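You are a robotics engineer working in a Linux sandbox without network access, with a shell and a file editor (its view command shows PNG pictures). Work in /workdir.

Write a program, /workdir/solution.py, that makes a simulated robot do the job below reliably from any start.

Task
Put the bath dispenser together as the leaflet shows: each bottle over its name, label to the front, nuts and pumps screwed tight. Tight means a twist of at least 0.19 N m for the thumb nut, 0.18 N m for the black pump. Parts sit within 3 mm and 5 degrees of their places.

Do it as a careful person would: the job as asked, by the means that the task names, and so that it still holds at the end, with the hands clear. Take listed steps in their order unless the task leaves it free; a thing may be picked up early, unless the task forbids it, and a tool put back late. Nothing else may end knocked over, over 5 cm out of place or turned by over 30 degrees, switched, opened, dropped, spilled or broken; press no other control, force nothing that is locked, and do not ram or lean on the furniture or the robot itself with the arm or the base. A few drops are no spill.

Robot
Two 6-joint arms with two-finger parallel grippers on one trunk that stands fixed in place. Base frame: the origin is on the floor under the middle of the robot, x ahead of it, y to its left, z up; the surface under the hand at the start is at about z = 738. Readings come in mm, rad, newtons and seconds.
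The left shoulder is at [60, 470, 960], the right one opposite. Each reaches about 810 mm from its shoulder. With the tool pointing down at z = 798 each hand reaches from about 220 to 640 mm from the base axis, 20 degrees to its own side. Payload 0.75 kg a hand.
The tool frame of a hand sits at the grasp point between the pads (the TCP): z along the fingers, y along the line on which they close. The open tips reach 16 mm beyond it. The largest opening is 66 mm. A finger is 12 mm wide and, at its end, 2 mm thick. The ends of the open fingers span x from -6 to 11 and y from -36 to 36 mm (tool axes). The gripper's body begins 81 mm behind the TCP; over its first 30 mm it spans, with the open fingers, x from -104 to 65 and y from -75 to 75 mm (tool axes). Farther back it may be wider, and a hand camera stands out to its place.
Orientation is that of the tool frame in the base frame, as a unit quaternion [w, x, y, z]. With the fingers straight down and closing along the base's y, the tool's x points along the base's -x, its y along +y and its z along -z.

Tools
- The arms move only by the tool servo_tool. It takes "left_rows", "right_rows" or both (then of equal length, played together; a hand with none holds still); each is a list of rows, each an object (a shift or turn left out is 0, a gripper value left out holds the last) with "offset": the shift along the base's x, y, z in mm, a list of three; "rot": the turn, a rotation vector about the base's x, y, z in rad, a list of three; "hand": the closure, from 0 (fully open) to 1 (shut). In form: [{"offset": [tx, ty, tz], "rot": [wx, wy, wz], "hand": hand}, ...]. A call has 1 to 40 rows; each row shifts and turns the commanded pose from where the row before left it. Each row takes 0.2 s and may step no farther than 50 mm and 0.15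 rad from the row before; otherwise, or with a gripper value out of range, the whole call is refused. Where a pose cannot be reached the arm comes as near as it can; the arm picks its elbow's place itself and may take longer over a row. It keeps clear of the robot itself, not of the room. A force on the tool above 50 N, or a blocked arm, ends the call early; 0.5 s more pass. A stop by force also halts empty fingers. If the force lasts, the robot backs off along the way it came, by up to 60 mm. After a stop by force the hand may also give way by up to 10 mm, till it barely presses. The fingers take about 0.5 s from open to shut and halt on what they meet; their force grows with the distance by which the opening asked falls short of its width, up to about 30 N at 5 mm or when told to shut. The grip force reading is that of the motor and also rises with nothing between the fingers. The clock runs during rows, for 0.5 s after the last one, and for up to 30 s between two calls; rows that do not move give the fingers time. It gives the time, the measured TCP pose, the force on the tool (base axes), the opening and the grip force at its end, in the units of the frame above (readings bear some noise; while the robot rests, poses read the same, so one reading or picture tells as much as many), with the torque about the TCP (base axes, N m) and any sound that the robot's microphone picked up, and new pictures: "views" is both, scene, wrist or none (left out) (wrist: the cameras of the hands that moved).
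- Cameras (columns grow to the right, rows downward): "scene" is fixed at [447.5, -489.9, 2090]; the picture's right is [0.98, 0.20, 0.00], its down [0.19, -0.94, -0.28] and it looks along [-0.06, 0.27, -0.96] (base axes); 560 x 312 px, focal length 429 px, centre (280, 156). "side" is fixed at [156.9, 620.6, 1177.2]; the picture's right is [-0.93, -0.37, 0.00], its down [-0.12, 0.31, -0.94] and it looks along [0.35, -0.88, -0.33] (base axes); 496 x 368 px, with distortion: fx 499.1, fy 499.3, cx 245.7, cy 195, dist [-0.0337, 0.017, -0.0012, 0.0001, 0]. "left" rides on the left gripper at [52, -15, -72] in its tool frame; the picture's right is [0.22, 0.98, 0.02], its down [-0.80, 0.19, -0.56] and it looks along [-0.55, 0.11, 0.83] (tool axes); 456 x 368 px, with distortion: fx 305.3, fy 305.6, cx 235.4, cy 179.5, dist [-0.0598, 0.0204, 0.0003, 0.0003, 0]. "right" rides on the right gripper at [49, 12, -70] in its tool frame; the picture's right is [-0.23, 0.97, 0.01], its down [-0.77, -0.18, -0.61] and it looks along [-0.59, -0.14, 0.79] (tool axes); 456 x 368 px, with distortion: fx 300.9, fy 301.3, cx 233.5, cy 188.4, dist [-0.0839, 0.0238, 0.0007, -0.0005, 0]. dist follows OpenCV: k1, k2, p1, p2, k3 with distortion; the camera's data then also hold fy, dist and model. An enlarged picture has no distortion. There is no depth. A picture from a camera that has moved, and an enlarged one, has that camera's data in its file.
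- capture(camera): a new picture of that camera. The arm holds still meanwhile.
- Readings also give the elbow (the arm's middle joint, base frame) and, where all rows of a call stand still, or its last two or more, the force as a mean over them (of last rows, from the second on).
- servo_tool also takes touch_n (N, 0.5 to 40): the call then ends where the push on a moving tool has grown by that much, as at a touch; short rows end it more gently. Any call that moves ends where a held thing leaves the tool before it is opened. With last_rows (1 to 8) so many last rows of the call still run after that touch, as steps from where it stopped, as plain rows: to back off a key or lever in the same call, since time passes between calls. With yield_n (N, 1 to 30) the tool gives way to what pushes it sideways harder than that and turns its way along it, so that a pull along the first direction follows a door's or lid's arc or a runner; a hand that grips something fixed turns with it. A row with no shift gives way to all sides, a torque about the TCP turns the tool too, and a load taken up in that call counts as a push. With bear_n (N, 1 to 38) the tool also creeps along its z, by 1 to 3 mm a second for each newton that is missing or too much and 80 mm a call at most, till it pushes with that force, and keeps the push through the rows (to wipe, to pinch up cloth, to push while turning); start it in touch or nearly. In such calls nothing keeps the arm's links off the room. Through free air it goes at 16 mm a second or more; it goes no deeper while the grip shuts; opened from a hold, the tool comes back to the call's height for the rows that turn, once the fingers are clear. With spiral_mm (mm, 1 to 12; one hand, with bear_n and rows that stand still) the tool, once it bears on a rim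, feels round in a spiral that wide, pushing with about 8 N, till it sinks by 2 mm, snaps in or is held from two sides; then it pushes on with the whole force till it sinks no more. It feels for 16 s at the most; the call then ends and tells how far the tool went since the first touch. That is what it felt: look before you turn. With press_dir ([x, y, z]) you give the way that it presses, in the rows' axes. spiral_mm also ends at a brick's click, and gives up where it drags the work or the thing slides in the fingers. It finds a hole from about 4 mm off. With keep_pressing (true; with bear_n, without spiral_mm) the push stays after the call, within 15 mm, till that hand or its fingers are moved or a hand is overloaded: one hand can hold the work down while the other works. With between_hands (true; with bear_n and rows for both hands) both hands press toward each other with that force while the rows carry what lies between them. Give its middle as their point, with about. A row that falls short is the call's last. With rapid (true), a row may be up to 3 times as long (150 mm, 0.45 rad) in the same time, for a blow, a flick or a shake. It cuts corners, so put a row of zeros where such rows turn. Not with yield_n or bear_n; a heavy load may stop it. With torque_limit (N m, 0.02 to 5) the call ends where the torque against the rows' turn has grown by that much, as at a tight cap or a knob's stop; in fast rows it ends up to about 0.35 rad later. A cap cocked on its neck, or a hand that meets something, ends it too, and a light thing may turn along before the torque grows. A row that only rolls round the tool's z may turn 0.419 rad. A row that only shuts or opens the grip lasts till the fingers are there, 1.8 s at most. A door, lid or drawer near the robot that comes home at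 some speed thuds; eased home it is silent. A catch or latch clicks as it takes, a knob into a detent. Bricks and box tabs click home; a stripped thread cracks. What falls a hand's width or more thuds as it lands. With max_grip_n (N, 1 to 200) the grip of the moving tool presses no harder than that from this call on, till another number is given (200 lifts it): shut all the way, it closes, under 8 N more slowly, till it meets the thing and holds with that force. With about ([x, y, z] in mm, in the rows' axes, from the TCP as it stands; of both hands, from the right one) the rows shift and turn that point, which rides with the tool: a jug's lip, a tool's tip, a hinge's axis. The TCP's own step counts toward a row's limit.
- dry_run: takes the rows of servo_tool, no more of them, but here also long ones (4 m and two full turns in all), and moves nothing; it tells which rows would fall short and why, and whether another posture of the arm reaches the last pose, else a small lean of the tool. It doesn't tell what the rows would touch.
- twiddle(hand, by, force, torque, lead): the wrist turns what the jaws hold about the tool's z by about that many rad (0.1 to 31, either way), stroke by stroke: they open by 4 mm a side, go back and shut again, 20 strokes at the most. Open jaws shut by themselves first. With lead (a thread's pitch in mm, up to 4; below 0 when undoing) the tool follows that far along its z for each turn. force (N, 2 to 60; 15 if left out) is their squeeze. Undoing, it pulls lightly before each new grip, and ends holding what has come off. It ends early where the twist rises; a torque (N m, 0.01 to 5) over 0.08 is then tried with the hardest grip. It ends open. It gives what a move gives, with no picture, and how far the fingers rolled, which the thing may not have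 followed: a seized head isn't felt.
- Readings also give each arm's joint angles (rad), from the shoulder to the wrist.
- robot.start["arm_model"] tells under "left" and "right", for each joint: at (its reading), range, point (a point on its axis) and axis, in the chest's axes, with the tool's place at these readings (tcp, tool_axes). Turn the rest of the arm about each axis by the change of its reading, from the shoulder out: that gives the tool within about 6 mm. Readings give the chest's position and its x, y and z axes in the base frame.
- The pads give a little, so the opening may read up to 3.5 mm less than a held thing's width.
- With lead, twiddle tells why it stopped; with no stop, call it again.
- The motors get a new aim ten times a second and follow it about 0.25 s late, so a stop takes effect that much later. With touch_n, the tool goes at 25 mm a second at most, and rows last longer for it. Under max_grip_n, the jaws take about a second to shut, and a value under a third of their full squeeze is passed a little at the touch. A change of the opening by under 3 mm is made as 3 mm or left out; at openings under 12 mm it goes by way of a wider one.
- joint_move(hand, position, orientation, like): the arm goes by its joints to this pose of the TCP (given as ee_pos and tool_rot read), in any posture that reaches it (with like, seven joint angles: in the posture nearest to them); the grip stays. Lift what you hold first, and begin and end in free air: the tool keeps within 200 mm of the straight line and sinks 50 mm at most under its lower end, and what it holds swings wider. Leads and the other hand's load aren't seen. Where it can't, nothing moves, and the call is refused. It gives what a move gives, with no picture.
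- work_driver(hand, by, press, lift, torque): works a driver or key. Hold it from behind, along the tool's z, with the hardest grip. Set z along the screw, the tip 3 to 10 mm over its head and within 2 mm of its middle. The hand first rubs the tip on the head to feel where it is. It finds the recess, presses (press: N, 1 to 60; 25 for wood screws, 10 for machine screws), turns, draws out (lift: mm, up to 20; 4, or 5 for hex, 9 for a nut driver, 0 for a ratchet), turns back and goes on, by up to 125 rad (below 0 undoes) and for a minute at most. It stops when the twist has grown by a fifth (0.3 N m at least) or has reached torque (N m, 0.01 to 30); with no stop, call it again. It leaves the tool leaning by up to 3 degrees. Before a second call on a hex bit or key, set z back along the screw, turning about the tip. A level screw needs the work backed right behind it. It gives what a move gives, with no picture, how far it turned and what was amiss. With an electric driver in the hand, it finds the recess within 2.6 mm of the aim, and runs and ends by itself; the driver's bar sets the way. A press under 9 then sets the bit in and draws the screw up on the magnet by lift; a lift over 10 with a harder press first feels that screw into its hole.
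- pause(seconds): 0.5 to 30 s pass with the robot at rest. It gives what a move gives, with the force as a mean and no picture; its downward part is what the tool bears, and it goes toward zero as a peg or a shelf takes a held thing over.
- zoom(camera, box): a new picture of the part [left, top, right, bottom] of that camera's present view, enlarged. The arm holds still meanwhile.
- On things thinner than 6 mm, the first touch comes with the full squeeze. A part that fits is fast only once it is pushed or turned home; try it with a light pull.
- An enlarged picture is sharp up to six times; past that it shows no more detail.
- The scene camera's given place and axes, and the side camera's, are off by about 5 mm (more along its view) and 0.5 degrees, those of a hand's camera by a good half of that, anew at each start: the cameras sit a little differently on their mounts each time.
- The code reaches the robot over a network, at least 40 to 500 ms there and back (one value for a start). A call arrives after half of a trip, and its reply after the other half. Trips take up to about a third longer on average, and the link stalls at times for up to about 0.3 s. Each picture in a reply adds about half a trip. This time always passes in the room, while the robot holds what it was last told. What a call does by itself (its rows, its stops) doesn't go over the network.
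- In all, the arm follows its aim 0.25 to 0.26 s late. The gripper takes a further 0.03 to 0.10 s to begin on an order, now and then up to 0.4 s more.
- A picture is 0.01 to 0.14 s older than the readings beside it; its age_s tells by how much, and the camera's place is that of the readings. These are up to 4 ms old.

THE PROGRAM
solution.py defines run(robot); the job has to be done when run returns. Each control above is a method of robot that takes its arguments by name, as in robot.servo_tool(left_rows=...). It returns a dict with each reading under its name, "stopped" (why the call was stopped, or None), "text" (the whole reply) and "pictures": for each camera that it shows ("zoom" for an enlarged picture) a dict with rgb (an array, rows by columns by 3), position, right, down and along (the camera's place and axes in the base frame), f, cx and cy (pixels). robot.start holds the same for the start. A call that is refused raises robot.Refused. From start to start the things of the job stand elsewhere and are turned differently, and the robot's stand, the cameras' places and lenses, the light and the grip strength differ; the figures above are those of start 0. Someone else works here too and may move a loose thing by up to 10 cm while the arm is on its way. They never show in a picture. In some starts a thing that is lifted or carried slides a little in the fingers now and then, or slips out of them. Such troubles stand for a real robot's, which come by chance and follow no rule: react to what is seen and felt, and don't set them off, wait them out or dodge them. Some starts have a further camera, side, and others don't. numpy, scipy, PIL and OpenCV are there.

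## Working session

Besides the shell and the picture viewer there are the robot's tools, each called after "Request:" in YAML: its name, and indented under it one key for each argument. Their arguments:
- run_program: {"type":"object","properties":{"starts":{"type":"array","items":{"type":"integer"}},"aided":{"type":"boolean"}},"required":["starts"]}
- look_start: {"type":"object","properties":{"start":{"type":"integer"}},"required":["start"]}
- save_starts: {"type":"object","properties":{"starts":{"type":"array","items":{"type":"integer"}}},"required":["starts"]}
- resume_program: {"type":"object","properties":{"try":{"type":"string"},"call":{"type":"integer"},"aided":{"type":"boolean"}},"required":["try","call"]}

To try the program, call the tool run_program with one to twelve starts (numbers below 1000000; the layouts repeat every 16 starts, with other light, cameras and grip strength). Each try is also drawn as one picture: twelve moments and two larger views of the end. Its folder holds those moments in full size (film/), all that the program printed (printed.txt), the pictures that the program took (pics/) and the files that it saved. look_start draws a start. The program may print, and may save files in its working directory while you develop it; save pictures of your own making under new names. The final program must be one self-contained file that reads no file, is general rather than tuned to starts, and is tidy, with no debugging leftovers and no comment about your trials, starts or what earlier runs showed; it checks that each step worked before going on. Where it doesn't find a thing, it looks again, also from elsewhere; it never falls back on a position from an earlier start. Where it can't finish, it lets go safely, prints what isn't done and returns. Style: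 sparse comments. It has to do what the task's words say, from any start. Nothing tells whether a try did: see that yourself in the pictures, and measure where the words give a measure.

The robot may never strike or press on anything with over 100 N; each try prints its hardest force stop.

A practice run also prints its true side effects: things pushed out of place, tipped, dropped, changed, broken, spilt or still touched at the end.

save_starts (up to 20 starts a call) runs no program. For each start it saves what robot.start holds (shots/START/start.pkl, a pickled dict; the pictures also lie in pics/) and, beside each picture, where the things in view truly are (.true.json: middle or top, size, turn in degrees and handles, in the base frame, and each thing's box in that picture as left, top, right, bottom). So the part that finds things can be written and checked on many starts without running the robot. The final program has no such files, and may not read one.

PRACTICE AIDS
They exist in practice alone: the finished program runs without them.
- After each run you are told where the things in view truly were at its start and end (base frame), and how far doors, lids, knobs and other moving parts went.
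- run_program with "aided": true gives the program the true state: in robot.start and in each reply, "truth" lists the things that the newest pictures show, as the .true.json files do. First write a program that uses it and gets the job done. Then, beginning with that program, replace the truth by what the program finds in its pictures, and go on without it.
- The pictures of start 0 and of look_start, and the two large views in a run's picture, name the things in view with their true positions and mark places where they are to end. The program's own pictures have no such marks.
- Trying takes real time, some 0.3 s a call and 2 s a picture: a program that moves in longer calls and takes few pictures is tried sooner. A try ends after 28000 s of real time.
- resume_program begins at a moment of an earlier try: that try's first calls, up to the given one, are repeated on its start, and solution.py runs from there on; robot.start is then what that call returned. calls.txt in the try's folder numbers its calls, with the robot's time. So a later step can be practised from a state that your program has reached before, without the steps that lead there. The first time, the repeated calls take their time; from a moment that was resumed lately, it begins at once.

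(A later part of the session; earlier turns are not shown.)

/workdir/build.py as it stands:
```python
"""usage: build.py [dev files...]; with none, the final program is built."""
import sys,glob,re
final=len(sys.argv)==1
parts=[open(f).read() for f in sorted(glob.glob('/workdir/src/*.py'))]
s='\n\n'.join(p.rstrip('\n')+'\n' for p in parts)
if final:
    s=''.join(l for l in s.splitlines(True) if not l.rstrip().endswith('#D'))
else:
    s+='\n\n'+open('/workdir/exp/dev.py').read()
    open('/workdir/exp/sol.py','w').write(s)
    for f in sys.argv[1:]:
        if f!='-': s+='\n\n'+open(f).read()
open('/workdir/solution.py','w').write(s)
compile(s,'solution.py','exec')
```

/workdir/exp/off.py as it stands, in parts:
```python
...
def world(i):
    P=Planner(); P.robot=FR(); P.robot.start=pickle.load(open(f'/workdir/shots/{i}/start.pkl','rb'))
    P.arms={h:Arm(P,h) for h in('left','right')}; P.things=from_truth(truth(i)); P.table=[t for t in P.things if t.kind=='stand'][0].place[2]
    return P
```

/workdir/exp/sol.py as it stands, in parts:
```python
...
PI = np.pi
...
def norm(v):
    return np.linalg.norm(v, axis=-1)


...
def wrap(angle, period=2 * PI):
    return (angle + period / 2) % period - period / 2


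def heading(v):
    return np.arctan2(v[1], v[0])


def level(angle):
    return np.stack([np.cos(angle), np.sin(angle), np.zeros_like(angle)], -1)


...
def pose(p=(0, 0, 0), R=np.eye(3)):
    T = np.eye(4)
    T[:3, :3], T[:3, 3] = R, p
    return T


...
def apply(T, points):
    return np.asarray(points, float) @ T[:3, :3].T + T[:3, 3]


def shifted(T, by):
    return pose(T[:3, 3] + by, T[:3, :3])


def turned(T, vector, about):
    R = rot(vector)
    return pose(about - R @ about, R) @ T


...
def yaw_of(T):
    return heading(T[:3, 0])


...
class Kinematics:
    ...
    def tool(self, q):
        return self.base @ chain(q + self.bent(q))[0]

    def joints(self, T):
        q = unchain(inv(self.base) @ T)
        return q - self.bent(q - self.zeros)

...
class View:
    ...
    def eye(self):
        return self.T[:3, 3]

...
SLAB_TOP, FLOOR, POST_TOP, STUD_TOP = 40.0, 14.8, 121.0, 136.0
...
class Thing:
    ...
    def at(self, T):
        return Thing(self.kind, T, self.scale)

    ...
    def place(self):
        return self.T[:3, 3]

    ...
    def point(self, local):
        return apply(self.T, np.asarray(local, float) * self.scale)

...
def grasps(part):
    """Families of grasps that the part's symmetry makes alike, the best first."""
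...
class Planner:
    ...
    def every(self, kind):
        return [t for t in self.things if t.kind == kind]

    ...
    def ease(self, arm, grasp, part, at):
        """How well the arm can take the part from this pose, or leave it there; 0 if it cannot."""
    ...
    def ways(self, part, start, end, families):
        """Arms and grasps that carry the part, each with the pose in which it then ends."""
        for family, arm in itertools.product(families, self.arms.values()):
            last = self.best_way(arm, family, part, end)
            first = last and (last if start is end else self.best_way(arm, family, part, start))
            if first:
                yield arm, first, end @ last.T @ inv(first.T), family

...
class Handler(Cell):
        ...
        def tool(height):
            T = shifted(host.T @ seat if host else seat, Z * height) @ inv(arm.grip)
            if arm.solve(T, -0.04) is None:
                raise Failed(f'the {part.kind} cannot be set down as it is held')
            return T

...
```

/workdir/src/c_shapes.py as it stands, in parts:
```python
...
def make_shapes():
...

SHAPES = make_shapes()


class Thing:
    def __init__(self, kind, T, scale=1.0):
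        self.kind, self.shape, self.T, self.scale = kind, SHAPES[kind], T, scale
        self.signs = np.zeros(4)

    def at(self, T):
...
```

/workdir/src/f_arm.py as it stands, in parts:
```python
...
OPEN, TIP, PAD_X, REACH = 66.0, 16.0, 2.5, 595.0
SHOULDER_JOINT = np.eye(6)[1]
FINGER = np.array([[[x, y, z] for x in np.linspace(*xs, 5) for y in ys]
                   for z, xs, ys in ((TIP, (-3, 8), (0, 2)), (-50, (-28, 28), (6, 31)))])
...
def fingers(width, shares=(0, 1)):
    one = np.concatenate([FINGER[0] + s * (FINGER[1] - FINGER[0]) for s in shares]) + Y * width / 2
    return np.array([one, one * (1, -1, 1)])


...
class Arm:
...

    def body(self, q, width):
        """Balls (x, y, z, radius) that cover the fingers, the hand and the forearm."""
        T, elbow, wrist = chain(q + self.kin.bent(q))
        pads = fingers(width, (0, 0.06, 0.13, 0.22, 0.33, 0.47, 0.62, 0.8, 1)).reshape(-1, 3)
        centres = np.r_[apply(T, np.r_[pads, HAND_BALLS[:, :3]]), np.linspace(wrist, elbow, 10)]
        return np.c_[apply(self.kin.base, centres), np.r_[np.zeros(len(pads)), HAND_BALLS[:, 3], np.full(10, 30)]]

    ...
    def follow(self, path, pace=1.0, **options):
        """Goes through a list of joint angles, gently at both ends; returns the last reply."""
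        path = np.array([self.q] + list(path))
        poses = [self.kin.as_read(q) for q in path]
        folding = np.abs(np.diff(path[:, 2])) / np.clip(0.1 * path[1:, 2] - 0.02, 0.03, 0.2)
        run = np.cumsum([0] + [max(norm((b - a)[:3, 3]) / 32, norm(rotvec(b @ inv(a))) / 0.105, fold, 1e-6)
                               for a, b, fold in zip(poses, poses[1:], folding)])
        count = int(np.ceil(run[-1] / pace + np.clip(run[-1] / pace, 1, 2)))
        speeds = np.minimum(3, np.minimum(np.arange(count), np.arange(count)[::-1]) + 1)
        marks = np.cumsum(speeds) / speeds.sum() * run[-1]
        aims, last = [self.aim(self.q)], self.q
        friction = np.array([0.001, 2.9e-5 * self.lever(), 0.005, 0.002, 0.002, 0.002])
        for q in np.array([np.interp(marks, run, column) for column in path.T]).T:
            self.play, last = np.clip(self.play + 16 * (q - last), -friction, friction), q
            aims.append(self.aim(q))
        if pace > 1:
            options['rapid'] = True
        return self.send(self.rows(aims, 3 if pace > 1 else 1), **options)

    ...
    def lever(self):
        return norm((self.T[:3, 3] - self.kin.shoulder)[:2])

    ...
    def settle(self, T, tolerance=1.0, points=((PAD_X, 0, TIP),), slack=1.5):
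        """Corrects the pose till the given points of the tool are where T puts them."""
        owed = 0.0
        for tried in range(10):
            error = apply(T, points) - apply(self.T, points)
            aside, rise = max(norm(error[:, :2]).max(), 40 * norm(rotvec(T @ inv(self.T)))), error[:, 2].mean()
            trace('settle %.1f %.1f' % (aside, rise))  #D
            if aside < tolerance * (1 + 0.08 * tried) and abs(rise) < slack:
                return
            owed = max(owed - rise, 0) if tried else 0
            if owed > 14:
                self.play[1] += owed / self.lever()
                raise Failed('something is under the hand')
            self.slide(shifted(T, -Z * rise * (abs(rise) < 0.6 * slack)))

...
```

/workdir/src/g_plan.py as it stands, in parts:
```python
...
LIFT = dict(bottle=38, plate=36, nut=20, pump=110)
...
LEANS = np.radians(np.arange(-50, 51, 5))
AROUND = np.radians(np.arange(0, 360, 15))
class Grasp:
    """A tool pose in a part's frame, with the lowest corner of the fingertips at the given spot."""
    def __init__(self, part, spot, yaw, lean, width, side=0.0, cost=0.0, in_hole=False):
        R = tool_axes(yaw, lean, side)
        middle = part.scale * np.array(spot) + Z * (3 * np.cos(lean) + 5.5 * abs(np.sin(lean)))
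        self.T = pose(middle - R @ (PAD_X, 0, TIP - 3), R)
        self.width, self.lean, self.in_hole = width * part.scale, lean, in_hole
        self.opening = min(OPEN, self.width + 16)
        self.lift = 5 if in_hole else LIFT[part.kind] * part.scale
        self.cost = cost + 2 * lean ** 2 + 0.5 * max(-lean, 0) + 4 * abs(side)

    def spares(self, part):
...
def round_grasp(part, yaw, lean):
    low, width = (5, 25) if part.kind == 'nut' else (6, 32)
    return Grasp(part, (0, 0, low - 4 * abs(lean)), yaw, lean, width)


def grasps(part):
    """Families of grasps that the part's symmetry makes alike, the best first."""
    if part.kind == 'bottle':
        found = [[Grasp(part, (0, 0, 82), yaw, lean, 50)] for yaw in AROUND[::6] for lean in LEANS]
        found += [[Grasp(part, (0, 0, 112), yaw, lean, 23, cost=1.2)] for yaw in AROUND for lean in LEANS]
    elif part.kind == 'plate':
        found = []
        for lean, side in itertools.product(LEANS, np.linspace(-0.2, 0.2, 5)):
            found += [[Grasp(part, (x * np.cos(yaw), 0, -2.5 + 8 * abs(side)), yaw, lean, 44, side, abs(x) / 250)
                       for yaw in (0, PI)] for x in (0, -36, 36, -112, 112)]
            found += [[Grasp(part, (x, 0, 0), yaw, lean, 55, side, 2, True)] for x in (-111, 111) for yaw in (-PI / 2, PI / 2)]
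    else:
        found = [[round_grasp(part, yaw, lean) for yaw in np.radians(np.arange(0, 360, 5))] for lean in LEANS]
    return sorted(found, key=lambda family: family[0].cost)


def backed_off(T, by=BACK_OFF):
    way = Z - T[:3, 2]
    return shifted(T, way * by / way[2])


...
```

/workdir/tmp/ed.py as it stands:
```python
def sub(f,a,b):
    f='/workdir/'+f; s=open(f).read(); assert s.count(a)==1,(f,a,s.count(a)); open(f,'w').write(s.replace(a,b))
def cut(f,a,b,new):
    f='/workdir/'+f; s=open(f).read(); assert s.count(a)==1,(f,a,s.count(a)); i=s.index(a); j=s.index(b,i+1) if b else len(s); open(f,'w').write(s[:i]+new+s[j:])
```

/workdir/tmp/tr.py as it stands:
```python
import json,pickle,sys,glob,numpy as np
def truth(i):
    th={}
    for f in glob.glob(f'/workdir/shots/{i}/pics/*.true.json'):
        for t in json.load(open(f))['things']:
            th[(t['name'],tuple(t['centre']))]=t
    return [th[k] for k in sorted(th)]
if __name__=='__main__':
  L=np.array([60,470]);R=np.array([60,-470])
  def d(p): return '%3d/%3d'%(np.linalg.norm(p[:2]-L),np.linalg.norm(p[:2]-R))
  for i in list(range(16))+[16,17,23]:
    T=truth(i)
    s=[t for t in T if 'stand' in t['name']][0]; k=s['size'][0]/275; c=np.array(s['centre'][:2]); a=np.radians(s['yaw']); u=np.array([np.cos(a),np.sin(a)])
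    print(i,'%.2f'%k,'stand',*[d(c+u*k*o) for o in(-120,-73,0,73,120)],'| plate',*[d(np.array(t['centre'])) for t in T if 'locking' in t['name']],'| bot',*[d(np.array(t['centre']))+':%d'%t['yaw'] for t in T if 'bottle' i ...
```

```bash
cd /workdir && cat src/j_job.py && cat exp/devrun.py
```

```text
# ---------------------------------------------------------------- the job

class Job(Handler):
    def __init__(self, robot):
        super().__init__(robot)
        self.stand, self.done = None, []

    def survey(self):
        """Finds everything; returns the bottles in the order of their name tags."""
        overview, views = self.calibrate()
        overview = self.overview()
        self.things = find_all(overview, views, self.table)
        self.stand, bottles = self.things[0], self.every('bottle')
        if self.stand.T[0, 1] < 0:
            self.stand.T = self.stand.T @ pose(R=rot(Z * PI))
        for bottle in bottles:
            bottle.signs += label_signs(bottle, [overview] + views, self.besides(bottle))
        tags = tag_hues(self.stand, views, self.besides(self.stand))
        if tags is None:
            raise Failed('the name tags cannot be read')
        return [bottles[i] for i in assign(tags, [bottle_hue(bottle, overview) for bottle in bottles])]

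    def view_of(self, thing, middle, facing):
        """A hand picture of an upright face from as straight ahead as can be, or None."""
        others, best = self.besides(thing), (0.15, None, None)
        corners = middle + np.array([u * np.cross(Z, facing) + v * Z for u in (-14, 0, 14) for v in (-28, 0, 28)])
        for arm, distance, aside, above in itertools.product(
                self.arms.values(), (190, 260, 340), np.linspace(-1.2, 1.2, 9), (0.6, 0.8, 1.0, 1.2)):
            way = level(heading(facing) + aside) * np.cos(above) + Z * np.sin(above)
            worth = way @ facing * (190 / distance) ** 0.5
            R = tool_axes(heading(-way), PI / 2 - above - 0.6)
            R = rot(aligning(R @ arm.lens[:3, 2], -unit(way - 0.12 * Z))) @ R
            eye = middle + distance * way
            T = pose(eye - R @ arm.lens[:3, 3], R)
            if (worth > best[0] and arm.solve(T, 0.06) is not None
                    and self.room(arm.body(arm.solve(T), OPEN), self.things) > 30
                    and not any(t.hides(corners, eye, 2).any() for t in others)):
                best = worth, arm, T
        _, arm, T = best
        if arm is None:
            return None
        self.travel(arm, T)
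        arm.open()
        return arm.picture(corners, 25)

    def face(self, bottle, surely):
        """Turns the bottle's frame so that the label is its front; looks at its sides while in doubt."""
        unseen = [0, 1, 2, 3]
        while unseen and (surely or np.diff(np.sort(bottle.signs))[-1] < 0.25):
            quarter = max(unseen, key=lambda i: bottle.signs[i])
            unseen.remove(quarter)
            facing = level(yaw_of(bottle.T) + (quarter - 1) * PI / 2)
            view = self.view_of(bottle, bottle.point(66 * Z) + 25 * facing, facing)
            if view:
                signs = label_signs(bottle, [view], self.besides(bottle))
                bottle.signs = np.clip(bottle.signs, -1, 1) + signs
                surely = surely and signs[quarter] < 0
            trace('face', quarter, bool(view), bottle.signs)  #D
        quarter = int(bottle.signs.argmax())
        bottle.T, bottle.signs = bottle.T @ pose(R=rot(Z * quarter * PI / 2)), np.roll(bottle.signs, -quarter)

    def refresh(self):
        """Checks from above that the loose things are where they were, and finds those that are not."""
        overview = self.overview()
        lost = [t for t in self.besides(*self.done) if not self.locate(t, [overview], least=0.33)]
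        finder = Finder(overview)
        for thing in list(lost):
            heights = dict(plate=[REST_TOP], pump=[BLOCK_TOP * thing.scale]).get(thing.kind, [0])
            variants = [v for z in heights for v in standing(thing.kind, self.table + z, thing.scale)]
            found = candidates(finder, variants, 6, self.besides(*lost), [], STANDING)
            trace('REFOUND', thing.kind, thing.place, [(round(r, 2), t.place.round()) for r, t in found[:2]])  #D
            if found and found[0][0] > 0.85:
                self.move(thing, found[0][1].T)
                thing.signs = np.zeros(4)
            lost.remove(thing)

    def seat(self, spot):
        return pose(self.stand.point(spot), self.stand.T[:3, :3])

    def sits(self, part, spot):
        off = inv(self.seat(spot)) @ part.T
        turn = wrap(yaw_of(off), dict(bottle=2 * PI, plate=PI).get(part.kind, 1e-3))
        return norm(off[:3, 3]) < 3 and max(tilt_of(off), abs(turn)) < np.radians(4.5)

    def recover(self):
        for arm in self.arms.values():
            if arm.held:
                arm.lower(self.table)
            if arm.T[2, 3] < self.table + 200:
                self.let_go(arm)

    def install(self, part, spot):
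        stale = True
        for _ in range(6):
            try:
                if stale:
                    self.refresh()
                if part.kind == 'bottle':
                    self.face(part, self.sits(part, spot))
                if self.sits(part, spot):
                    if part.kind in LEAD:
                        self.screw(part)
                    self.done.append(part)
                    return
                arm, grasp, destination = self.next_leg(part, self.seat(spot))
                trace('LEG', part.kind, arm.name, 'lean', np.degrees(grasp.lean), 'w', grasp.width, apply(grasp.T, (PAD_X, 0, 13)), part.place, destination[:3, 3], 'margin', self.margin)  #D
                self.pick(arm, grasp, part)
                self.put(arm, grasp, destination)
                stale = False
            except Failed as trouble:
                print('Trying again:', trouble)
                trace('TROUBLE', trouble); spy(part.place, 100)  #D
                self.recover()
                stale = True
        raise Failed(f'the {part.kind} could not be fitted')

    def assemble(self):
        for bottle, x in zip(self.survey(), (-PITCH, 0, PITCH)):
            self.install(bottle, (x, 0, FLOOR))
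        self.install(self.every('plate')[0], (0, 0, POST_TOP))
        for nut, x in zip(sorted(self.every('nut'), key=lambda t: t.place[0]), (-STUD_X, STUD_X)):
            self.install(nut, (x, 0, NUT_SET))
        for pump, x in zip(sorted(self.every('pump'), key=lambda t: t.place[0]), (-PITCH, 0, PITCH)):
            self.install(pump, (x, 0, FLOOR + PUMP_SET))


def run(robot):
    job = Job(robot)
    try:
        job.assemble()
        print('The dispenser is assembled.')
    except Failed as trouble:
        print('Not done:', trouble)
    for arm in job.arms.values():
        job.park(arm)
class Rec:
    def __init__(s,robot): s.r=robot; s.start=robot.start; s.log=[]; s.tag=''; s.Refused=robot.Refused; s.t=0
    def __getattr__(s,name):
        def f(**k):
            r=getattr(s.r,name)(**k); s.t=r.get('t',s.t); s.last=r
            s.log.append(dict(n=len(s.log)+1,name=name,tag=s.tag,args=k,r={a:b for a,b in r.items() if a!='pictures'},pics={a:{c:d for c,d in b.items() if c!='rgb'} for a,b in r.get('pictures',{}).items()}))
            if name!='zoom':
                extra=[l for l in r['text'].splitlines() if not l.startswith(('t:','left_','right_','chest','stops so far','stopped in','left joints','right joints'))]
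                if extra or r['stopped']: trace('  !!',r['stopped'],'|',' / '.join(extra)[:300])
            return r
        return f
REC=None
def trace(*a):
    TRACE.append('%d %.0f '%(len(REC.log),REC.t)+' '.join(str(np.round(x,2)) if isinstance(x,(float,np.ndarray)) else str(x) for x in a))
def from_truth(tr,k):
    out=[]
    for t in tr:
        kind=t['name'].split()[-1]
        if kind not in SHAPES: continue
        a=np.radians(t['yaw']); T=pose(np.r_[t['centre'][:2],t['foot_top_z'][0]],rot(Z*a))
        if kind=='pump': T=T@pose([0,7.8*k,TUBE*k],rot(-Z*PI/2))
        o=Thing(kind,T,k); o.name=t['name']; out.append(o)
    return out
def spy(p,size=60,word=None,cam=None):
    P=REC.start['pictures']; cam=cam or ('side' if 'side' in P else 'scene')
    r=REC.zoom(camera=cam,box=View(P[cam]).box_around(np.array([p]),size).tolist())
    n=sum(bool(e['pics']) for e in REC.log)
    trace('  spy pic#%d'%n,[(t['name'][-8:],t['centre'],t['yaw'],t['tilt'],t['foot_top_z']) for t in r.get('truth',[]) if word and word in t['name'] and norm((t['centre']-p)[:2])<40])
def run(robot):
    global REC
    REC=robot=Rec(robot); t0=time.time()
    try: main(robot)
    except Exception: trace(traceback.format_exc()); print(traceback.format_exc()[-300:])
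    finally:
        pickle.dump(robot.log,open('log.pkl','wb')); open('trace.txt','w').write('\n'.join(TRACE)+'\n'); print('real',round(time.time()-t0))
def rel(a,b):
    d=inv(a)@b; return np.r_[d[:3,3],np.degrees(rotvec(d))].round(1)
FITS=[]; VIEWS={}; _vi=View.__init__
def _vi2(s,data,arm=None): _vi(s,data,arm); s.n=len(REC.log) if REC else 0
View.__init__=_vi2
_fit=fit
def fit(thing,views,others,spread,pivot=None,**k):
    T=thing.T; r=_fit(thing,views,others,spread,pivot,**k)
    if len(views)<5 and views[0].valid.size<4e5:
        FITS.append(dict(n=len(REC.log),kind=thing.kind,T0=T,T=thing.T,k=thing.scale,others=[(o.kind,o.T) for o in others],spread=spread,pivot=pivot,kw=k,r=r,views=[v.n for v in views]))
        for v in views: VIEWS[v.n]=dict(T=v.T,name=v.name,valid=np.packbits(v.valid))
    return (round(r[0],2),r[1])
_run=run
def run(robot):
    try: _run(robot)
    finally: pickle.dump((FITS,VIEWS),open('fits.pkl','wb'))
```

View /workdir/start0/pics/000_side.png

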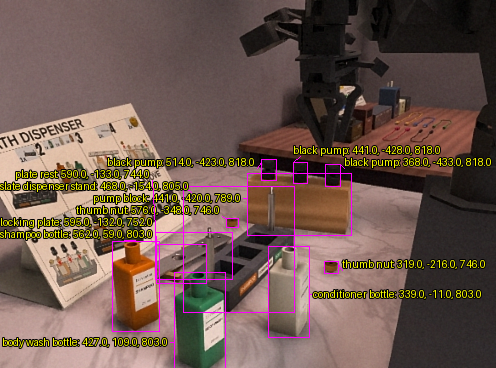

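```bash
cd /workdir && ls runs | tail -20 && ls runs/017_start1 runs/017_start1/film && cat exp/off.py exp/load.py exp/main.py exp/dev.py tmp/plan.py tmp/par.sh tmp/t.sh tmp/p.py tmp/q.py tmp/ed.py; ls exp tmp | head -120
```

```text
015_start9
016_start0
016_start10
016_start12
016_start13
016_start5
017_start0
017_start1
017_start10
017_start5
017_start8
017_start9
018_start1
018_start14
018_start25
018_start26
018_start41
018_start57
018_start8
018_start9
runs/017_start1:
calls.txt
film
film.png
fits.pkl
log.pkl
pics
printed.txt
solution.py
trace.txt

runs/017_start1/film:
00_0s.png
01_26s.png
02_54s.png
03_79s.png
04_110s.png
05_149s.png
06_182s.png
07_241s.png
08_304s.png
09_390s.png
10_487s.png
11_598s.png
import sys; sys.path[:0]=['/workdir/exp','/workdir/tmp']
from sol import *
from tr import truth
def from_truth(tr):
    out=[]; k=[t for t in tr if 'stand' in t['name']][0]['size'][0]/280
    for t in tr:
        kind=t['name'].split()[-1]
        if kind not in SHAPES: continue
        a=np.radians(t['yaw']); T=pose(np.r_[t['centre'][:2],t['foot_top_z'][0]],rot(Z*a))
        if kind=='pump': T=T@pose([0,7.8*k,TUBE*k],rot(-Z*PI/2))
        if kind=='block': T=T@pose(R=rot(Z*PI/2))
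        o=Thing(kind,T,k); o.name=t['name']; out.append(o)
    if not any(t.kind=='block' for t in out):
        p=np.array([t.place for t in out if t.kind=='pump']); out.append(Thing('block',pose(p.mean(0)-Z*k*BLOCK_TOP,rot(Z*heading(p[2]-p[0]))),k)); out[-1].name='block'
    return out
class FR: pass
def world(i):
    P=Planner(); P.robot=FR(); P.robot.start=pickle.load(open(f'/workdir/shots/{i}/start.pkl','rb'))
    P.arms={h:Arm(P,h) for h in('left','right')}; P.things=from_truth(truth(i)); P.table=[t for t in P.things if t.kind=='stand'][0].place[2]
    return P
import pickle,glob,cv2,json,os,numpy as np
def load(d):
    d='/workdir/runs/'+d
    L=pickle.load(open(d+'/log.pkl','rb'))
    ns=sorted({int(os.path.basename(f).split('_')[0]) for f in glob.glob(d+'/pics/*.png')}-{0}); k=0
    for e in L:
        if e['pics']:
            for c,p in e['pics'].items():
                p['file']=f'{d}/pics/{ns[k]:03d}_{c}.png'
                p['rgb']=cv2.imread(p['file'])[:,:,::-1].copy()
            k+=1
    return L
main=run
import pickle, time, sys, os, traceback
np.set_printoptions(precision=2,suppress=True,linewidth=200)
TRACE=[]
def trace(*a):
    TRACE.append(' '.join(str(np.round(x,2)) if isinstance(x,(float,np.ndarray)) else str(x) for x in a))
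def rel(a,b):
    d=inv(a)@b; return np.r_[d[:3,3],np.degrees(rotvec(d))].round(1)
import sys; sys.path[:0]=['/workdir/exp']
from off import *
rng=np.random.default_rng(int(os.environ.get('SEED',0)))
def bring(P,t,goal,out):
    s=t.kind[0]+':'
    for leg in range(3):
        try: a,g,to=P.next_leg(t,goal)
        except Failed: s+='FAIL'; t.T=goal; break
        s+='%s%d'%(a.name[0].upper(),round(np.degrees(g.lean)))+('n' if t.kind=='bottle' and g.width<30 else '')+('@%d'%abs(apply(g.T,(PAD_X,0,13))[0])+'h'*g.in_hole if t.kind=='plate' else '')+'!'*MARGINS.index(P.margin)
        try:
            a.q=a.kin.joints(shifted(t.T@g.T,Z*g.lift)); a.held,a.grip,a.width=t,inv(g.T),g.width
            if not g.in_hole: P.route(a,shifted(to@g.T,Z*g.lift))
        except Failed: s+='NOROUTE'
        a.held=None; t.T=to
        if norm(to[:3,3]-goal[:3,3])<1: break
    out.append(s)
def screw(P,t,turns,out):
    sw=P.sweeps(t); a=None; tot=0; L=[]
    try:
        while tot<turns*2*PI and len(L)<40:
            a,l,ys=P.next_stroke(t,sw,a); d=min(ys[0]-ys[-1],turns*2*PI-tot+.01); tot+=d; t.T=t.T@pose(R=rot(-Z*d)); L.append((a.name[0].upper(),round(np.degrees(l))))
    except Failed: out[-1]+='STUCK'
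    out[-1]+='(%d%s%d)'%(len(L),''.join(sorted({x[0] for x in L})),max([x[1] for x in L]+[0])); t.T=shifted(t.T,-5*Z)
for i in map(int,sys.argv[1:]):
    P=world(i); K=lambda k:[t for t in P.things if t.kind==k]; S=K('stand')[0]; out=[]; t0=time.time(); at=lambda *p: pose(S.point(p),S.T[:3,:3])
    for b,x in zip(sorted(K('bottle'),key=lambda t:t.name),(72,0,-72)): bring(P,b,at(x,0,FLOOR),out)
    bring(P,K('plate')[0],at(0,0,POST_TOP),out)
    for t,x in zip(K('nut'),(-STUD_X,STUD_X)): bring(P,t,at(x,0,NUT_SET),out); screw(P,t,6,out)
    for t,x in zip(sorted(K('pump'),key=lambda t:t.place[0]),(-72,0,72)): bring(P,t,at(x,0,FLOOR+PUMP_SET),out); screw(P,t,rng.uniform(1.7,2.7),out)
    print(i,*out,'%.0fs'%(time.time()-t0),flush=True)
#!/bin/bash
cd /workdir; (python3 $1 0 1 2 3 4 5 6 7 > tmp/o1.txt 2>&1 &  python3 $1 8 9 10 11 12 13 14 15 > tmp/o2.txt 2>&1; wait); cat tmp/o1.txt tmp/o2.txt
#!/bin/bash
# t.sh run start pattern [width]
grep -E "$3" /workdir/runs/$1_start$2/trace.txt | sed -E 's/  +/ /g; s/\[ /[/g; s/, / /g; s/\.0\b//g; s/\. / /g' | cut -c1-${4:-170}
# p.py run cols scale call numbers... -> tmp/m.png
import sys; sys.path[:0]=['/workdir/exp','/workdir/tmp']
from load import *; from mont import mont
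L=load(sys.argv[1]); ims=[]
for n in sys.argv[4:]:
    for p in L[int(n)-1]['pics'].values():
        im=p['rgb'][:,:,::-1].copy(); cv2.putText(im,n,(2,14),0,.5,(0,255,255),1); ims.append(im)
mont(ims,'/workdir/tmp/m.png',int(sys.argv[2]),float(sys.argv[3]))
import sys; sys.path[:0]=['/workdir/exp']
from off import *
run,h,lo,hi=sys.argv[1],sys.argv[2],int(sys.argv[3]),int(sys.argv[4])
L=pickle.load(open(f'runs/{run}/log.pkl','rb'))
for e in L[lo-1:hi]:
    if e['name']=='zoom': continue
    r=e['r']; q=np.array(r[h+'_joint angles'])[[0,1,3,4,5,6]]; print(e['n'],q,norm(chain(q)[2]).round(),r[h+'_ee_pos'],r[h+'_contact_force'],r[h+'_grip_width'],r['stopped'] or '')
def sub(f,a,b):
    f='/workdir/'+f; s=open(f).read(); assert s.count(a)==1,(f,a,s.count(a)); open(f,'w').write(s.replace(a,b))
def cut(f,a,b,new):
    f='/workdir/'+f; s=open(f).read(); assert s.count(a)==1,(f,a,s.count(a)); i=s.index(a); j=s.index(b,i+1) if b else len(s); open(f,'w').write(s[:i]+new+s[j:])
exp:
a1.py
a2.py
a3.py
a4.py
a5.py
ba.py
base.py
cal_all.py
dev.py
devrun.py
e3.py
e4.py
e5.py
e6.py
e7.py
e8.py
gps.py
kin.py
load.py
main.py
off.py
sol.py

tmp:
cal0.pkl
cal1.pkl
cal10.pkl
cal11.pkl
cal12.pkl
cal13.pkl
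cal14.pkl
cal15.pkl
cal2.pkl
cal3.pkl
cal4.pkl
cal5.pkl
cal6.pkl
cal7.pkl
cal8.pkl
cal9.pkl
conf.py
dbg.py
det.py
ed.py
fit.pkl
g.py
g0.txt
g1.txt
g2.txt
g3.txt
geo.pkl
gps0.pkl
gps1.pkl
gps2.pkl
gps3.pkl
hand.pkl
lab.py
lab2.py
lay.py
m.png
m0.png
m1.png
m2.png
map.py
map0.png
map1.png
map2.png
map3.png
mont.py
mv.py
nut.py
o1.txt
o2.txt
ov.py
p.py
par.sh
pl.py
pl2.py
plan.py
pm.py
q.py
sys2.py
sys3.py
sysid.py
t.sh
tau.py
things0.pkl
things1.pkl
things10.pkl
things11.pkl
things12.pkl
things13.pkl
things14.pkl
things15.pkl
things2.pkl
things3.pkl
things4.pkl
things5.pkl
things6.pkl
things7.pkl
things8.pkl
things9.pkl
tr.py
w.py
```

```bash
cd /workdir && cat runs/017_start1/printed.txt | tail -12 && python3 build.py - && cat > tmp/st.py <<'E'
import sys; sys.path[:0]=['/workdir/exp']
from off import *
def moment(a,T,p,w):
    q=a.kin.joints(T); out=level(q[0])
    return 6.86*np.sin(q[1]+.169)+4.19*np.sin(q[1]+q[2])+1.13*(T[:3,2]@out)+w*((p-a.kin.shoulder)@out)/1000
for i in map(int,sys.argv[1:]):
    P=world(i); K=P.every; S=K('stand')[0]; k=S.scale; at=lambda *p: pose(S.point(p),S.T[:3,:3]); out=[]
    for b,x in zip(sorted(K('bottle'),key=lambda t:t.name),(72,0,-72)):
        fam=[f for f in grasps(b) if f[0].width>40]; s=''
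        for T in (b.T,at(x,0,FLOOR)):
            W=[(moment(a,shifted(T@g.T,Z*g.lift),T[:3,3],5.1*k**3),a.name[0],np.degrees(g.lean)) for a,g,_,_ in P.ways(b,T,T,fam)]
            m=min(W); m2=min([w for w in W if abs(w[2])<=20.1]+[(99,'-',0)])
            s+='%.1f%s%d/%.1f '%(*m,m2[0])
        out.append(s); b.T=at(x,0,FLOOR)
    print(i,'%.2f'%k,' | '.join(out),flush=True)
E
tmp/par.sh tmp/st.py
```

```text
Trying again: the bottle slipped out of the fingers
Trying again: the bottle is not where it was
Trying again: the fingers missed the bottle
Trying again: the fingers missed the bottle
Trying again: the fingers missed the bottle
Not done: the bottle could not be fitted
real 454
0 0.98 9.7l-50/10.5 9.2r50/9.7  | 10.2r-50/11.1 10.0r-50/10.7  | 12.7l-50/13.8 11.8r-25/12.0 
1 1.02 9.2l-50/9.9 9.8r-50/10.7  | 10.6l-50/11.3 11.7r-35/12.2  | 13.6l-50/99.0 13.4l50/13.9 
2 1.00 11.6l-40/12.5 11.1r-50/12.1  | 8.6l-29/9.0 12.8l50/13.8  | 8.8l-50/9.4 12.1l50/99.0 
3 0.97 10.5l-45/11.2 9.8r-50/10.7  | 8.8l-45/9.6 11.4r-40/12.2  | 9.9l-50/10.7 13.5l-50/99.0 
4 1.02 11.3l-50/12.0 11.7r-50/13.1  | 11.4l-35/11.9 12.8r50/13.8  | 9.3l-50/10.0 12.6l-50/13.6 
5 0.95 8.7l-50/9.3 10.3r-50/10.6  | 10.3l-50/11.3 10.2r-50/11.0  | 13.0l-45/99.0 12.2r-25/12.3 
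6 0.95 9.2l-40/9.8 12.9r-50/99.0  | 12.5l-50/13.5 12.0l-45/13.0  | 7.3l-50/8.0 10.5l-50/11.4 
7 0.98 8.2l-50/8.8 11.9r50/12.7  | 8.9l-50/9.6 13.3r-40/99.0  | 10.0l-35/10.6 13.4l-50/99.0 
8 1.04 11.3l-50/12.2 7.2r-25/7.5  | 14.4l-50/99.0 9.0r-29/9.8  | 10.8l-50/11.7 11.7r14/11.7 
9 1.07 14.0l-35/14.7 10.1r-50/11.2  | 10.0l-50/10.7 11.5r-50/12.3  | 11.2l-35/11.8 13.1r-50/13.8 
10 1.05 7.3l-40/8.0 11.5r-50/12.6  | 11.2l-50/12.1 12.9r-50/13.7  | 10.1l-50/10.8 12.5l-50/13.4 
11 0.99 8.1l-45/8.8 11.4r-50/12.1  | 11.9l-50/12.7 12.8r-40/13.5  | 10.2l-45/11.1 13.6l-50/99.0 
12 0.93 13.1r50/99.0 8.5r-50/8.9  | 11.2l-35/12.0 8.8r-50/9.6  | 8.3l-29/8.8 10.6r-25/10.7 
13 1.02 7.3l-25/7.5 10.5r-50/11.5  | 10.8l-35/11.5 11.9r50/12.7  | 12.9l-45/13.9 12.3l-50/13.1 
Traceback (most recent call last):
  File "/workdir/tmp/st.py", line 12, in <module>
    m=min(W); m2=min([w for w in W if abs(w[2])<=20.1]+[(99,'-',0)])
ValueError: min() iterable argument is empty
```

```bash
cd /workdir && cat > tmp/pl3.py <<'E'
import sys; sys.path[:0]=['/workdir/exp']
from off import *
for i in list(range(16))+[20,27]:
    try: P=world(i)
    except Exception as e: continue
    p=P.every('plate')[0]; S=P.every('stand')[0]; s=''
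    for a in P.arms.values():
        d=(p.place-a.kin.shoulder)[:2]; ends=[(p.point((x,0,0))-a.kin.shoulder)[:2] for x in(-111,111)]; e=min(ends,key=norm)
        s+=' | %s mid %d/%d end %d/%d'%(a.name[0],norm(d),np.degrees(wrap(yaw_of(p.T)-heading(d),PI)),norm(e),np.degrees(wrap(yaw_of(p.T)-heading(e),PI)))
    print(i,p.place.round(),round(np.degrees(wrap(yaw_of(p.T),PI))),'stand',S.place[:2].round(),round(np.degrees(wrap(yaw_of(S.T),PI))),s)
E
python3 tmp/pl3.py; ls shots | tr '\n' ' '
```

```text
0 [ 595. -132.  750.] 75 stand [ 468. -154.] 84  | l mid 805/-56 end 750/-63 | r mid 632/42 end 557/50
1 [596. -80. 752.] 83 stand [478. -83.] 73  | l mid 767/-51 end 702/-58 | r mid 662/46 end 591/55
2 [668. -75. 752.] -79 stand [498.   0.] 67  | l mid 816/-37 end 731/-42 | r mid 725/67 end 691/76
3 [602. -56. 762.] 73 stand [481. -64.] 74  | l mid 755/-62 end 712/-70 | r mid 682/35 end 597/41
4 [613.  11. 758.] -73 stand [510. -36.] -82  | l mid 718/-33 end 626/-39 | r mid 732/65 end 694/74
5 [ 596. -119.  757.] -88 stand [ 468. -108.] -82  | l mid 796/-40 end 719/-45 | r mid 640/58 end 592/67
6 [644. -56. 754.] -80 stand [486.  12.] -71  | l mid 785/-37 end 705/-43 | r mid 715/64 end 677/72
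7 [655.  85. 754.] 81 stand [530. -18.] 81  | l mid 708/-66 end 672/-74 | r mid 813/37 end 731/43
8 [ 532. -263.  757.] 61 stand [ 426. -181.] 45  | l mid 871/-61 end 823/-68 | r mid 515/37 end 429/46
9 [ 630. -190.  757.] 70 stand [ 498. -134.] 85  | l mid 872/-60 end 820/-68 | r mid 635/43 end 555/52
10 [616.  42. 745.] 88 stand [482. -32.] -86  | l mid 701/-54 end 640/-62 | r mid 755/45 end 678/52
11 [632. -80. 746.] 71 stand [518. -45.] 81  | l mid 793/-65 end 753/-72 | r mid 692/36 end 607/42
12 [ 602. -196.  758.] 77 stand [ 441. -167.] 89  | l mid 858/-52 end 799/-58 | r mid 607/50 end 546/58
13 [ 587. -117.  757.] 60 stand [461. -50.] -89  | l mid 788/-71 end 761/-80 | r mid 634/26 end 534/31
14 [ 590. -244.  747.] 65 stand [ 521. -140.] 72  | l mid 889/-61 end 844/-67 | r mid 576/41 end 503/49
15 [608.  50. 750.] 88 stand [468.   6.] 84  | l mid 690/-54 end 636/-62 | r mid 755/44 end 686/50
20 [613.  11. 758.] -73 stand [510. -36.] -82  | l mid 718/-33 end 626/-39 | r mid 732/65 end 694/74
27 [632. -80. 746.] 71 stand [518. -45.] 81  | l mid 793/-65 end 753/-72 | r mid 692/36 end 607/42
0 1 10 11 12 13 14 15 16 17 18 19 2 20 21 22 23 24 25 26 27 28 29 3 30 31 4 5 6 7 8 9 
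```

View /workdir/tmp/map1.png

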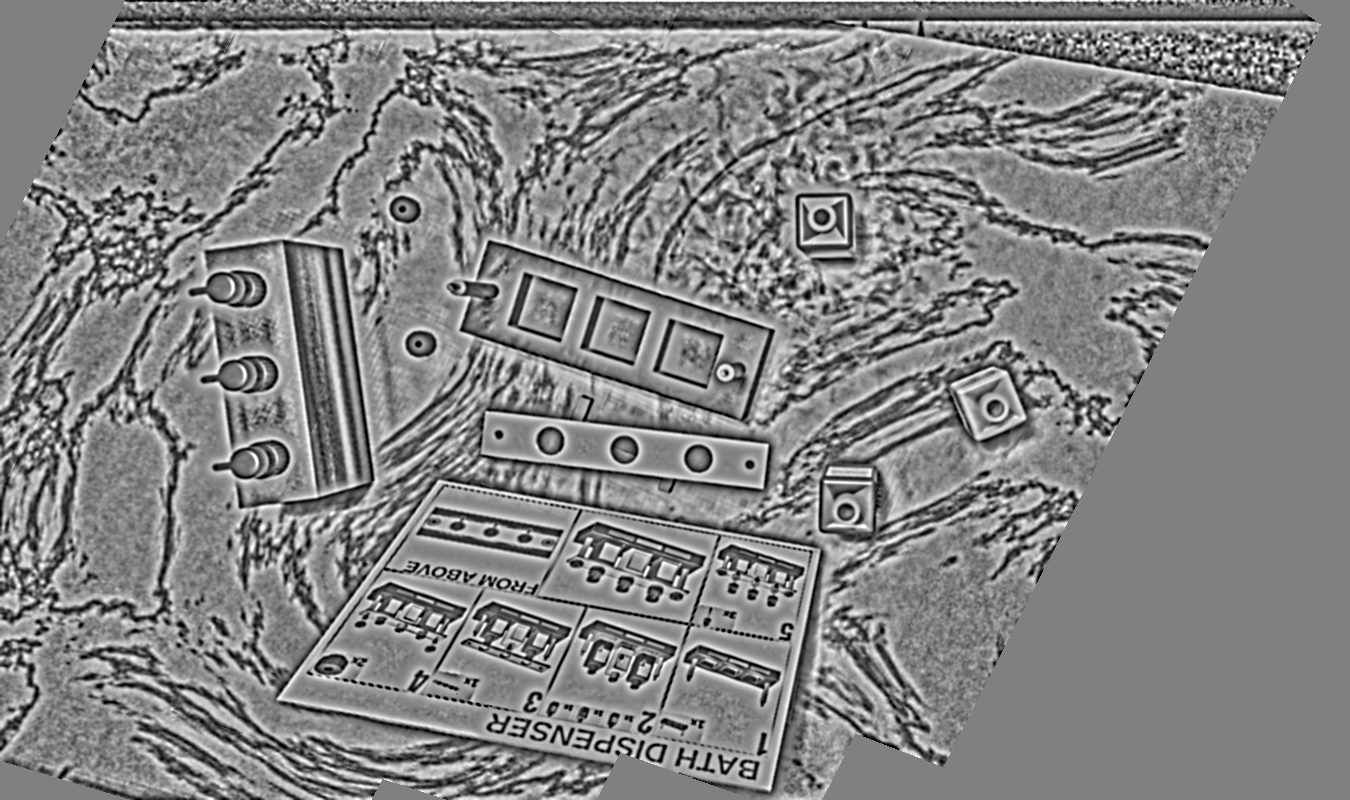

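```bash
cd /workdir && cp -r src tmp/src017 && cat > tmp/e1.py <<'E'
import sys; sys.path[:0]=['tmp']
from ed import *
sub('src/c_shapes.py',"""SHAPES = make_shapes()
""","""SHAPES = make_shapes()
WEIGHTS = dict(bottle=5.1, plate=2.65)  # N, at the most
""")
sub('src/c_shapes.py',"""        self.signs = np.zeros(4)
""","""        self.weight, self.signs = WEIGHTS.get(kind, 0) * scale ** 3, np.zeros(4)
""")
f='src/f_arm.py'
sub(f,"""SHOULDER_JOINT = np.eye(6)[1]
""","""SHOULDER_JOINT, SHOULDER_STRENGTH = np.eye(6)[1], 12.45  # N m
""")
sub(f,"""    def body(self, q, width):""",'''    def strain(self, T, load=None):
        """By how much the shoulder may be too weak to rise from this pose with its load."""
        load = load or self.held and self.held.at(T @ self.grip)
        if not (load and load.weight):
            return 0.0
        q = self.kin.joints(T)
        far_end = 1.13 * T[:3, 2] + load.weight * (load.place - self.kin.shoulder) / 1000
        moment = 6.86 * np.sin(q[1] + 0.169) + 4.19 * np.sin(q[1] + q[2]) + far_end @ level(q[0])
        return max(moment - SHOULDER_STRENGTH, 0.0)

    def spared(self, T):
        """The pose, tipped a little about the load if a strained shoulder would have to rise for it."""
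        for _ in range(12 if self.strain(self.T) else 0):
            if self.kin.joints(T)[1] < self.q[1]:
                T = turned(T, 0.004 * np.cross(Z, level(self.q[0])), (T @ self.grip)[:3, 3])
        return T

    def eased(self, path):
        """The path, pulled in so that a strained shoulder only sinks along it."""
        eased = [path[-1]]
        for q in path[-2::-1]:
            while q[1] > eased[-1][1] and self.strain(self.kin.tool(q)):
                q = self.kin.joints(shifted(self.kin.tool(q), -3 * level(q[0])))
            eased.append(q)
        return eased[::-1]

    def body(self, q, width):''')
sub(f,"""        friction = np.array([0.001, 2.9e-5 * self.lever(), 0.005, 0.002, 0.002, 0.002])
""","""        burden = 1 + 0.046 * self.held.weight if self.held else 1
        friction = np.array([0.001, 2.9e-5 * self.lever() * burden, 0.005, 0.002, 0.002, 0.002])
""")
sub(f,"""        owed = 0.0
        for tried in range(10):
""","""        wanted, owed = T, 0.0
        for tried in range(10):
            T = self.spared(wanted)
""")
f='src/g_plan.py'
cut(f,"def grasps(part):","def backed_off",'''def grasps(part, depth=0.0):
    """Families of grasps that the part's symmetry makes alike; depth is the room under the part."""
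    if part.kind == 'bottle':
        return ([[Grasp(part, (0, 0, 82), yaw, lean, 50)] for yaw in AROUND[::6] for lean in LEANS]
                + [[Grasp(part, (0, 0, 112), yaw, lean, 23, cost=1.2)] for yaw in AROUND for lean in LEANS])
    if part.kind != 'plate':
        return [[round_grasp(part, yaw, lean) for yaw in np.radians(np.arange(0, 360, 5))] for lean in LEANS]
    spots = [(0, 0.5, 0.3)] + [(x, -2.5, 0) for x in (-36, 36) if depth > 5]
    by_the_middle = [[Grasp(part, (x * np.cos(yaw), 0, z), yaw, lean, 44, cost=cost) for yaw in (0, PI)]
                     for x, z, cost in spots for lean in LEANS]
    by_an_end = [[Grasp(part, (111 * end, 0, -4 if depth > 5 else 0.5), way * PI / 2, lean, 56, side * end * way, 1, True)]
                 for end in (-1, 1) for way in (-1, 1) for lean in LEANS for side in (0, 0.1, 0.2, 0.3)[:4 if depth > 5 else 1]]
    return by_the_middle + by_an_end


''')
sub(f,"""        self.lift = 5 if in_hole else LIFT[part.kind] * part.scale
        self.cost = cost + 2 * lean ** 2 + 0.5 * max(-lean, 0) + 4 * abs(side)
""","""        self.lift = LIFT[part.kind] * part.scale
        self.cost = cost + 2 * lean ** 2 + 0.5 * max(-lean, 0) + 4 * side ** 2
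""")
E
python3 tmp/e1.py && python3 build.py - && python3 - <<'E'
import sys; sys.path[:0]=['/workdir/exp']
from off import *
p=Thing('plate',pose())
for end in(-1,1):
  for way in(-1,1):
    g=Grasp(p,(111*end,0,-4),way*PI/2,0.5,56,.3*end*way,1,True); print(end,way,g.T[:3,2],g.T[:3,1], [apply(g.T,f)[:,2].min().round(1) for f in fingers(56)])
E
```

```text
-1 -1 [ 0.3  -0.46 -0.84] [0.96 0.14 0.26] [np.float64(3.4), np.float64(-11.7)]
-1 1 [ 0.3   0.46 -0.84] [-0.96  0.14 -0.26] [np.float64(-11.7), np.float64(3.4)]
1 -1 [-0.3  -0.46 -0.84] [ 0.96 -0.14 -0.26] [np.float64(-11.7), np.float64(3.4)]
1 1 [-0.3   0.46 -0.84] [-0.96 -0.14  0.26] [np.float64(3.4), np.float64(-11.7)]
```

```bash
cd /workdir && cat > tmp/pl4.py <<'E'
import sys; sys.path[:0]=['/workdir/exp']
from off import *
for i in (2,4,20,6,7,10,11,27,15):
    P=world(i); p=P.every('plate')[0]; S=P.every('stand')[0]
    for b,x in zip(P.every('bottle'),(72,0,-72)): b.T=pose(S.point((x,0,FLOOR)),S.T[:3,:3])
    P.table-=3
    for P.margin in (8,2.5):
      s=''
      for a in P.arms.values():
        for side in(-.18,0,.09,.18):
          L=[]
          for end,way,lean in itertools.product((-1,1),(-1,1),LEANS):
            g=Grasp(p,(111*end,0,-4-12*abs(side)),way*PI/2,lean,56,side*end*way,1,True)
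            if P.ease(a,g,p,p.T)>0: L.append((round(np.degrees(lean)),a.strain(shifted(p.T@g.T,Z*30),p)))
          if L: s+=' %s s%.2f %s %.1f'%(a.name[0],side,[l[0] for l in L],min(l[1] for l in L))
      print(i,P.margin,s.replace(', ',','))
E
python3 tmp/pl4.py; tmp/t.sh 017 10 'LEG plate'; tmp/t.sh 017 5 'LEG plate';  tmp/t.sh 017 8 'LEG plate';  tmp/t.sh 017 0 'LEG plate'
```

```text
2 8  r s-0.18 [-45,50] 0.2 r s0.00 [-45,-40,-35,40,45,50] 0.1 r s0.09 [-40,-35,35,40] 0.2
2 2.5  r s-0.18 [-50,-45,50] 0.2 r s0.00 [-45,-40,-35,40,45,50] 0.1 r s0.09 [-40,-35,35,40] 0.2 r s0.18 [35,40] 0.2
4 8 
4 2.5 
20 8 
20 2.5 
6 8  r s-0.18 [40,45,-40] 0.0
6 2.5  r s-0.18 [40,45,50,-45,-40] 0.0 r s0.00 [-30] 0.1
7 8  l s-0.18 [35,40,45,-45,-40,-35] 0.0 l s0.00 [30,35,40,45,50,-50,-45,-40,-35,-30] 0.0 l s0.09 [30,35,40,-40,-35,-30,-25] 0.0 l s0.18 [25,30,35,40] 0.0
7 2.5  l s-0.18 [35,40,45,50,-50,-45,-40,-35] 0.0 l s0.00 [30,35,40,45,50,-50,-45,-40,-35,-30] 0.0 l s0.09 [30,35,40,-40,-35,-30,-25] 0.0 l s0.18 [25,30,35,40] 0.0
10 8  l s0.00 [-50,-45,-40,-35,-30,-25,-20,20,25,30,35,40,45,50] 0.0 l s0.09 [-50,-45,-40,-35,-30,-25,-20,20,25,30,35,40,45,50] 0.0 l s0.18 [-35,-30,-25,-20,-15,15,20,25,30,35] 0.0
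10 2.5  l s-0.18 [-35,-30,30] 0.2 l s0.00 [-50,-45,-40,-35,-30,-25,-20,20,25,30,35,40,45,50] 0.0 l s0.09 [-50,-45,-40,-35,-30,-25,-20,20,25,30,35,40,45,50] 0.0 l s0.18 [-35,-30,-25,-20,-15,15,20,25,30,35] 0.0
11 8  r s0.09 [5] 0.0 r s0.18 [5] 0.0
11 2.5  r s0.09 [5,10] 0.0 r s0.18 [5,10] 0.0
27 8  r s0.09 [5] 0.0 r s0.18 [5] 0.0
27 2.5  r s0.09 [5,10] 0.0 r s0.18 [5,10] 0.0
15 8  l s0.00 [20,25,30,35] 0.0 l s0.09 [15,20,25,30,35,-35,-30,-25,-20,-15] 0.0 l s0.18 [15,20,25,30,35,-35,-30,-25,-20,-15] 0.0
15 2.5  l s-0.18 [30] 0.0 l s0.00 [20,25,30,35,-35,-30,-25,-20] 0.0 l s0.09 [15,20,25,30,35,40,45,-40,-35,-30,-25,-20,-15] 0.0 l s0.18 [15,20,25,30,35,-35,-30,-25,-20,-15] 0.0
317 419 LEG plate left lean 15 w 46.21 [117.63 0 3.38] [614.5 45 743.64] [481.33 -28.97 858.54] margin 8
346 456 LEG plate left lean 30 w 57.76 [116.58 0 5.35] [640.3 59.5 743.47] [633.37 55.5 743.47] margin 8
376 495 LEG plate left lean 25 w 57.76 [116.58 0 5.04] [644.33 87.29 743.47] [637.4 83.29 743.47] margin 8
401 529 LEG plate left lean 25 w 57.76 [116.58 0 5.04] [642.09 90.1 743.36] [635.17 86.1 743.36] margin 8
420 556 LEG plate left lean 25 w 57.76 [116.58 0 5.04] [643.34 98.17 743.35] [636.41 94.17 743.35] margin 8
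446 589 LEG plate left lean 25 w 57.76 [116.58 0 5.04] [643.36 98.18 743.3 ] [636.43 94.18 743.3 ] margin 8
313 446 LEG plate right lean 5 w 41.65 [-106.02 0 1.1 ] [590.78 -118.34 756.12] [463.66 -107.48 859.91] margin 8
398 722 LEG plate right lean 0 w 45.4 [0 0 0.42] [538.5 -261.57 755.36] [432.5 -179.55 868.45] margin 8
281 376 LEG plate right lean 15 w 43.01 [-35.19 0 1.88] [596.31 -134.23 745.69] [469.37 -156.2 855.53] margin 8
```

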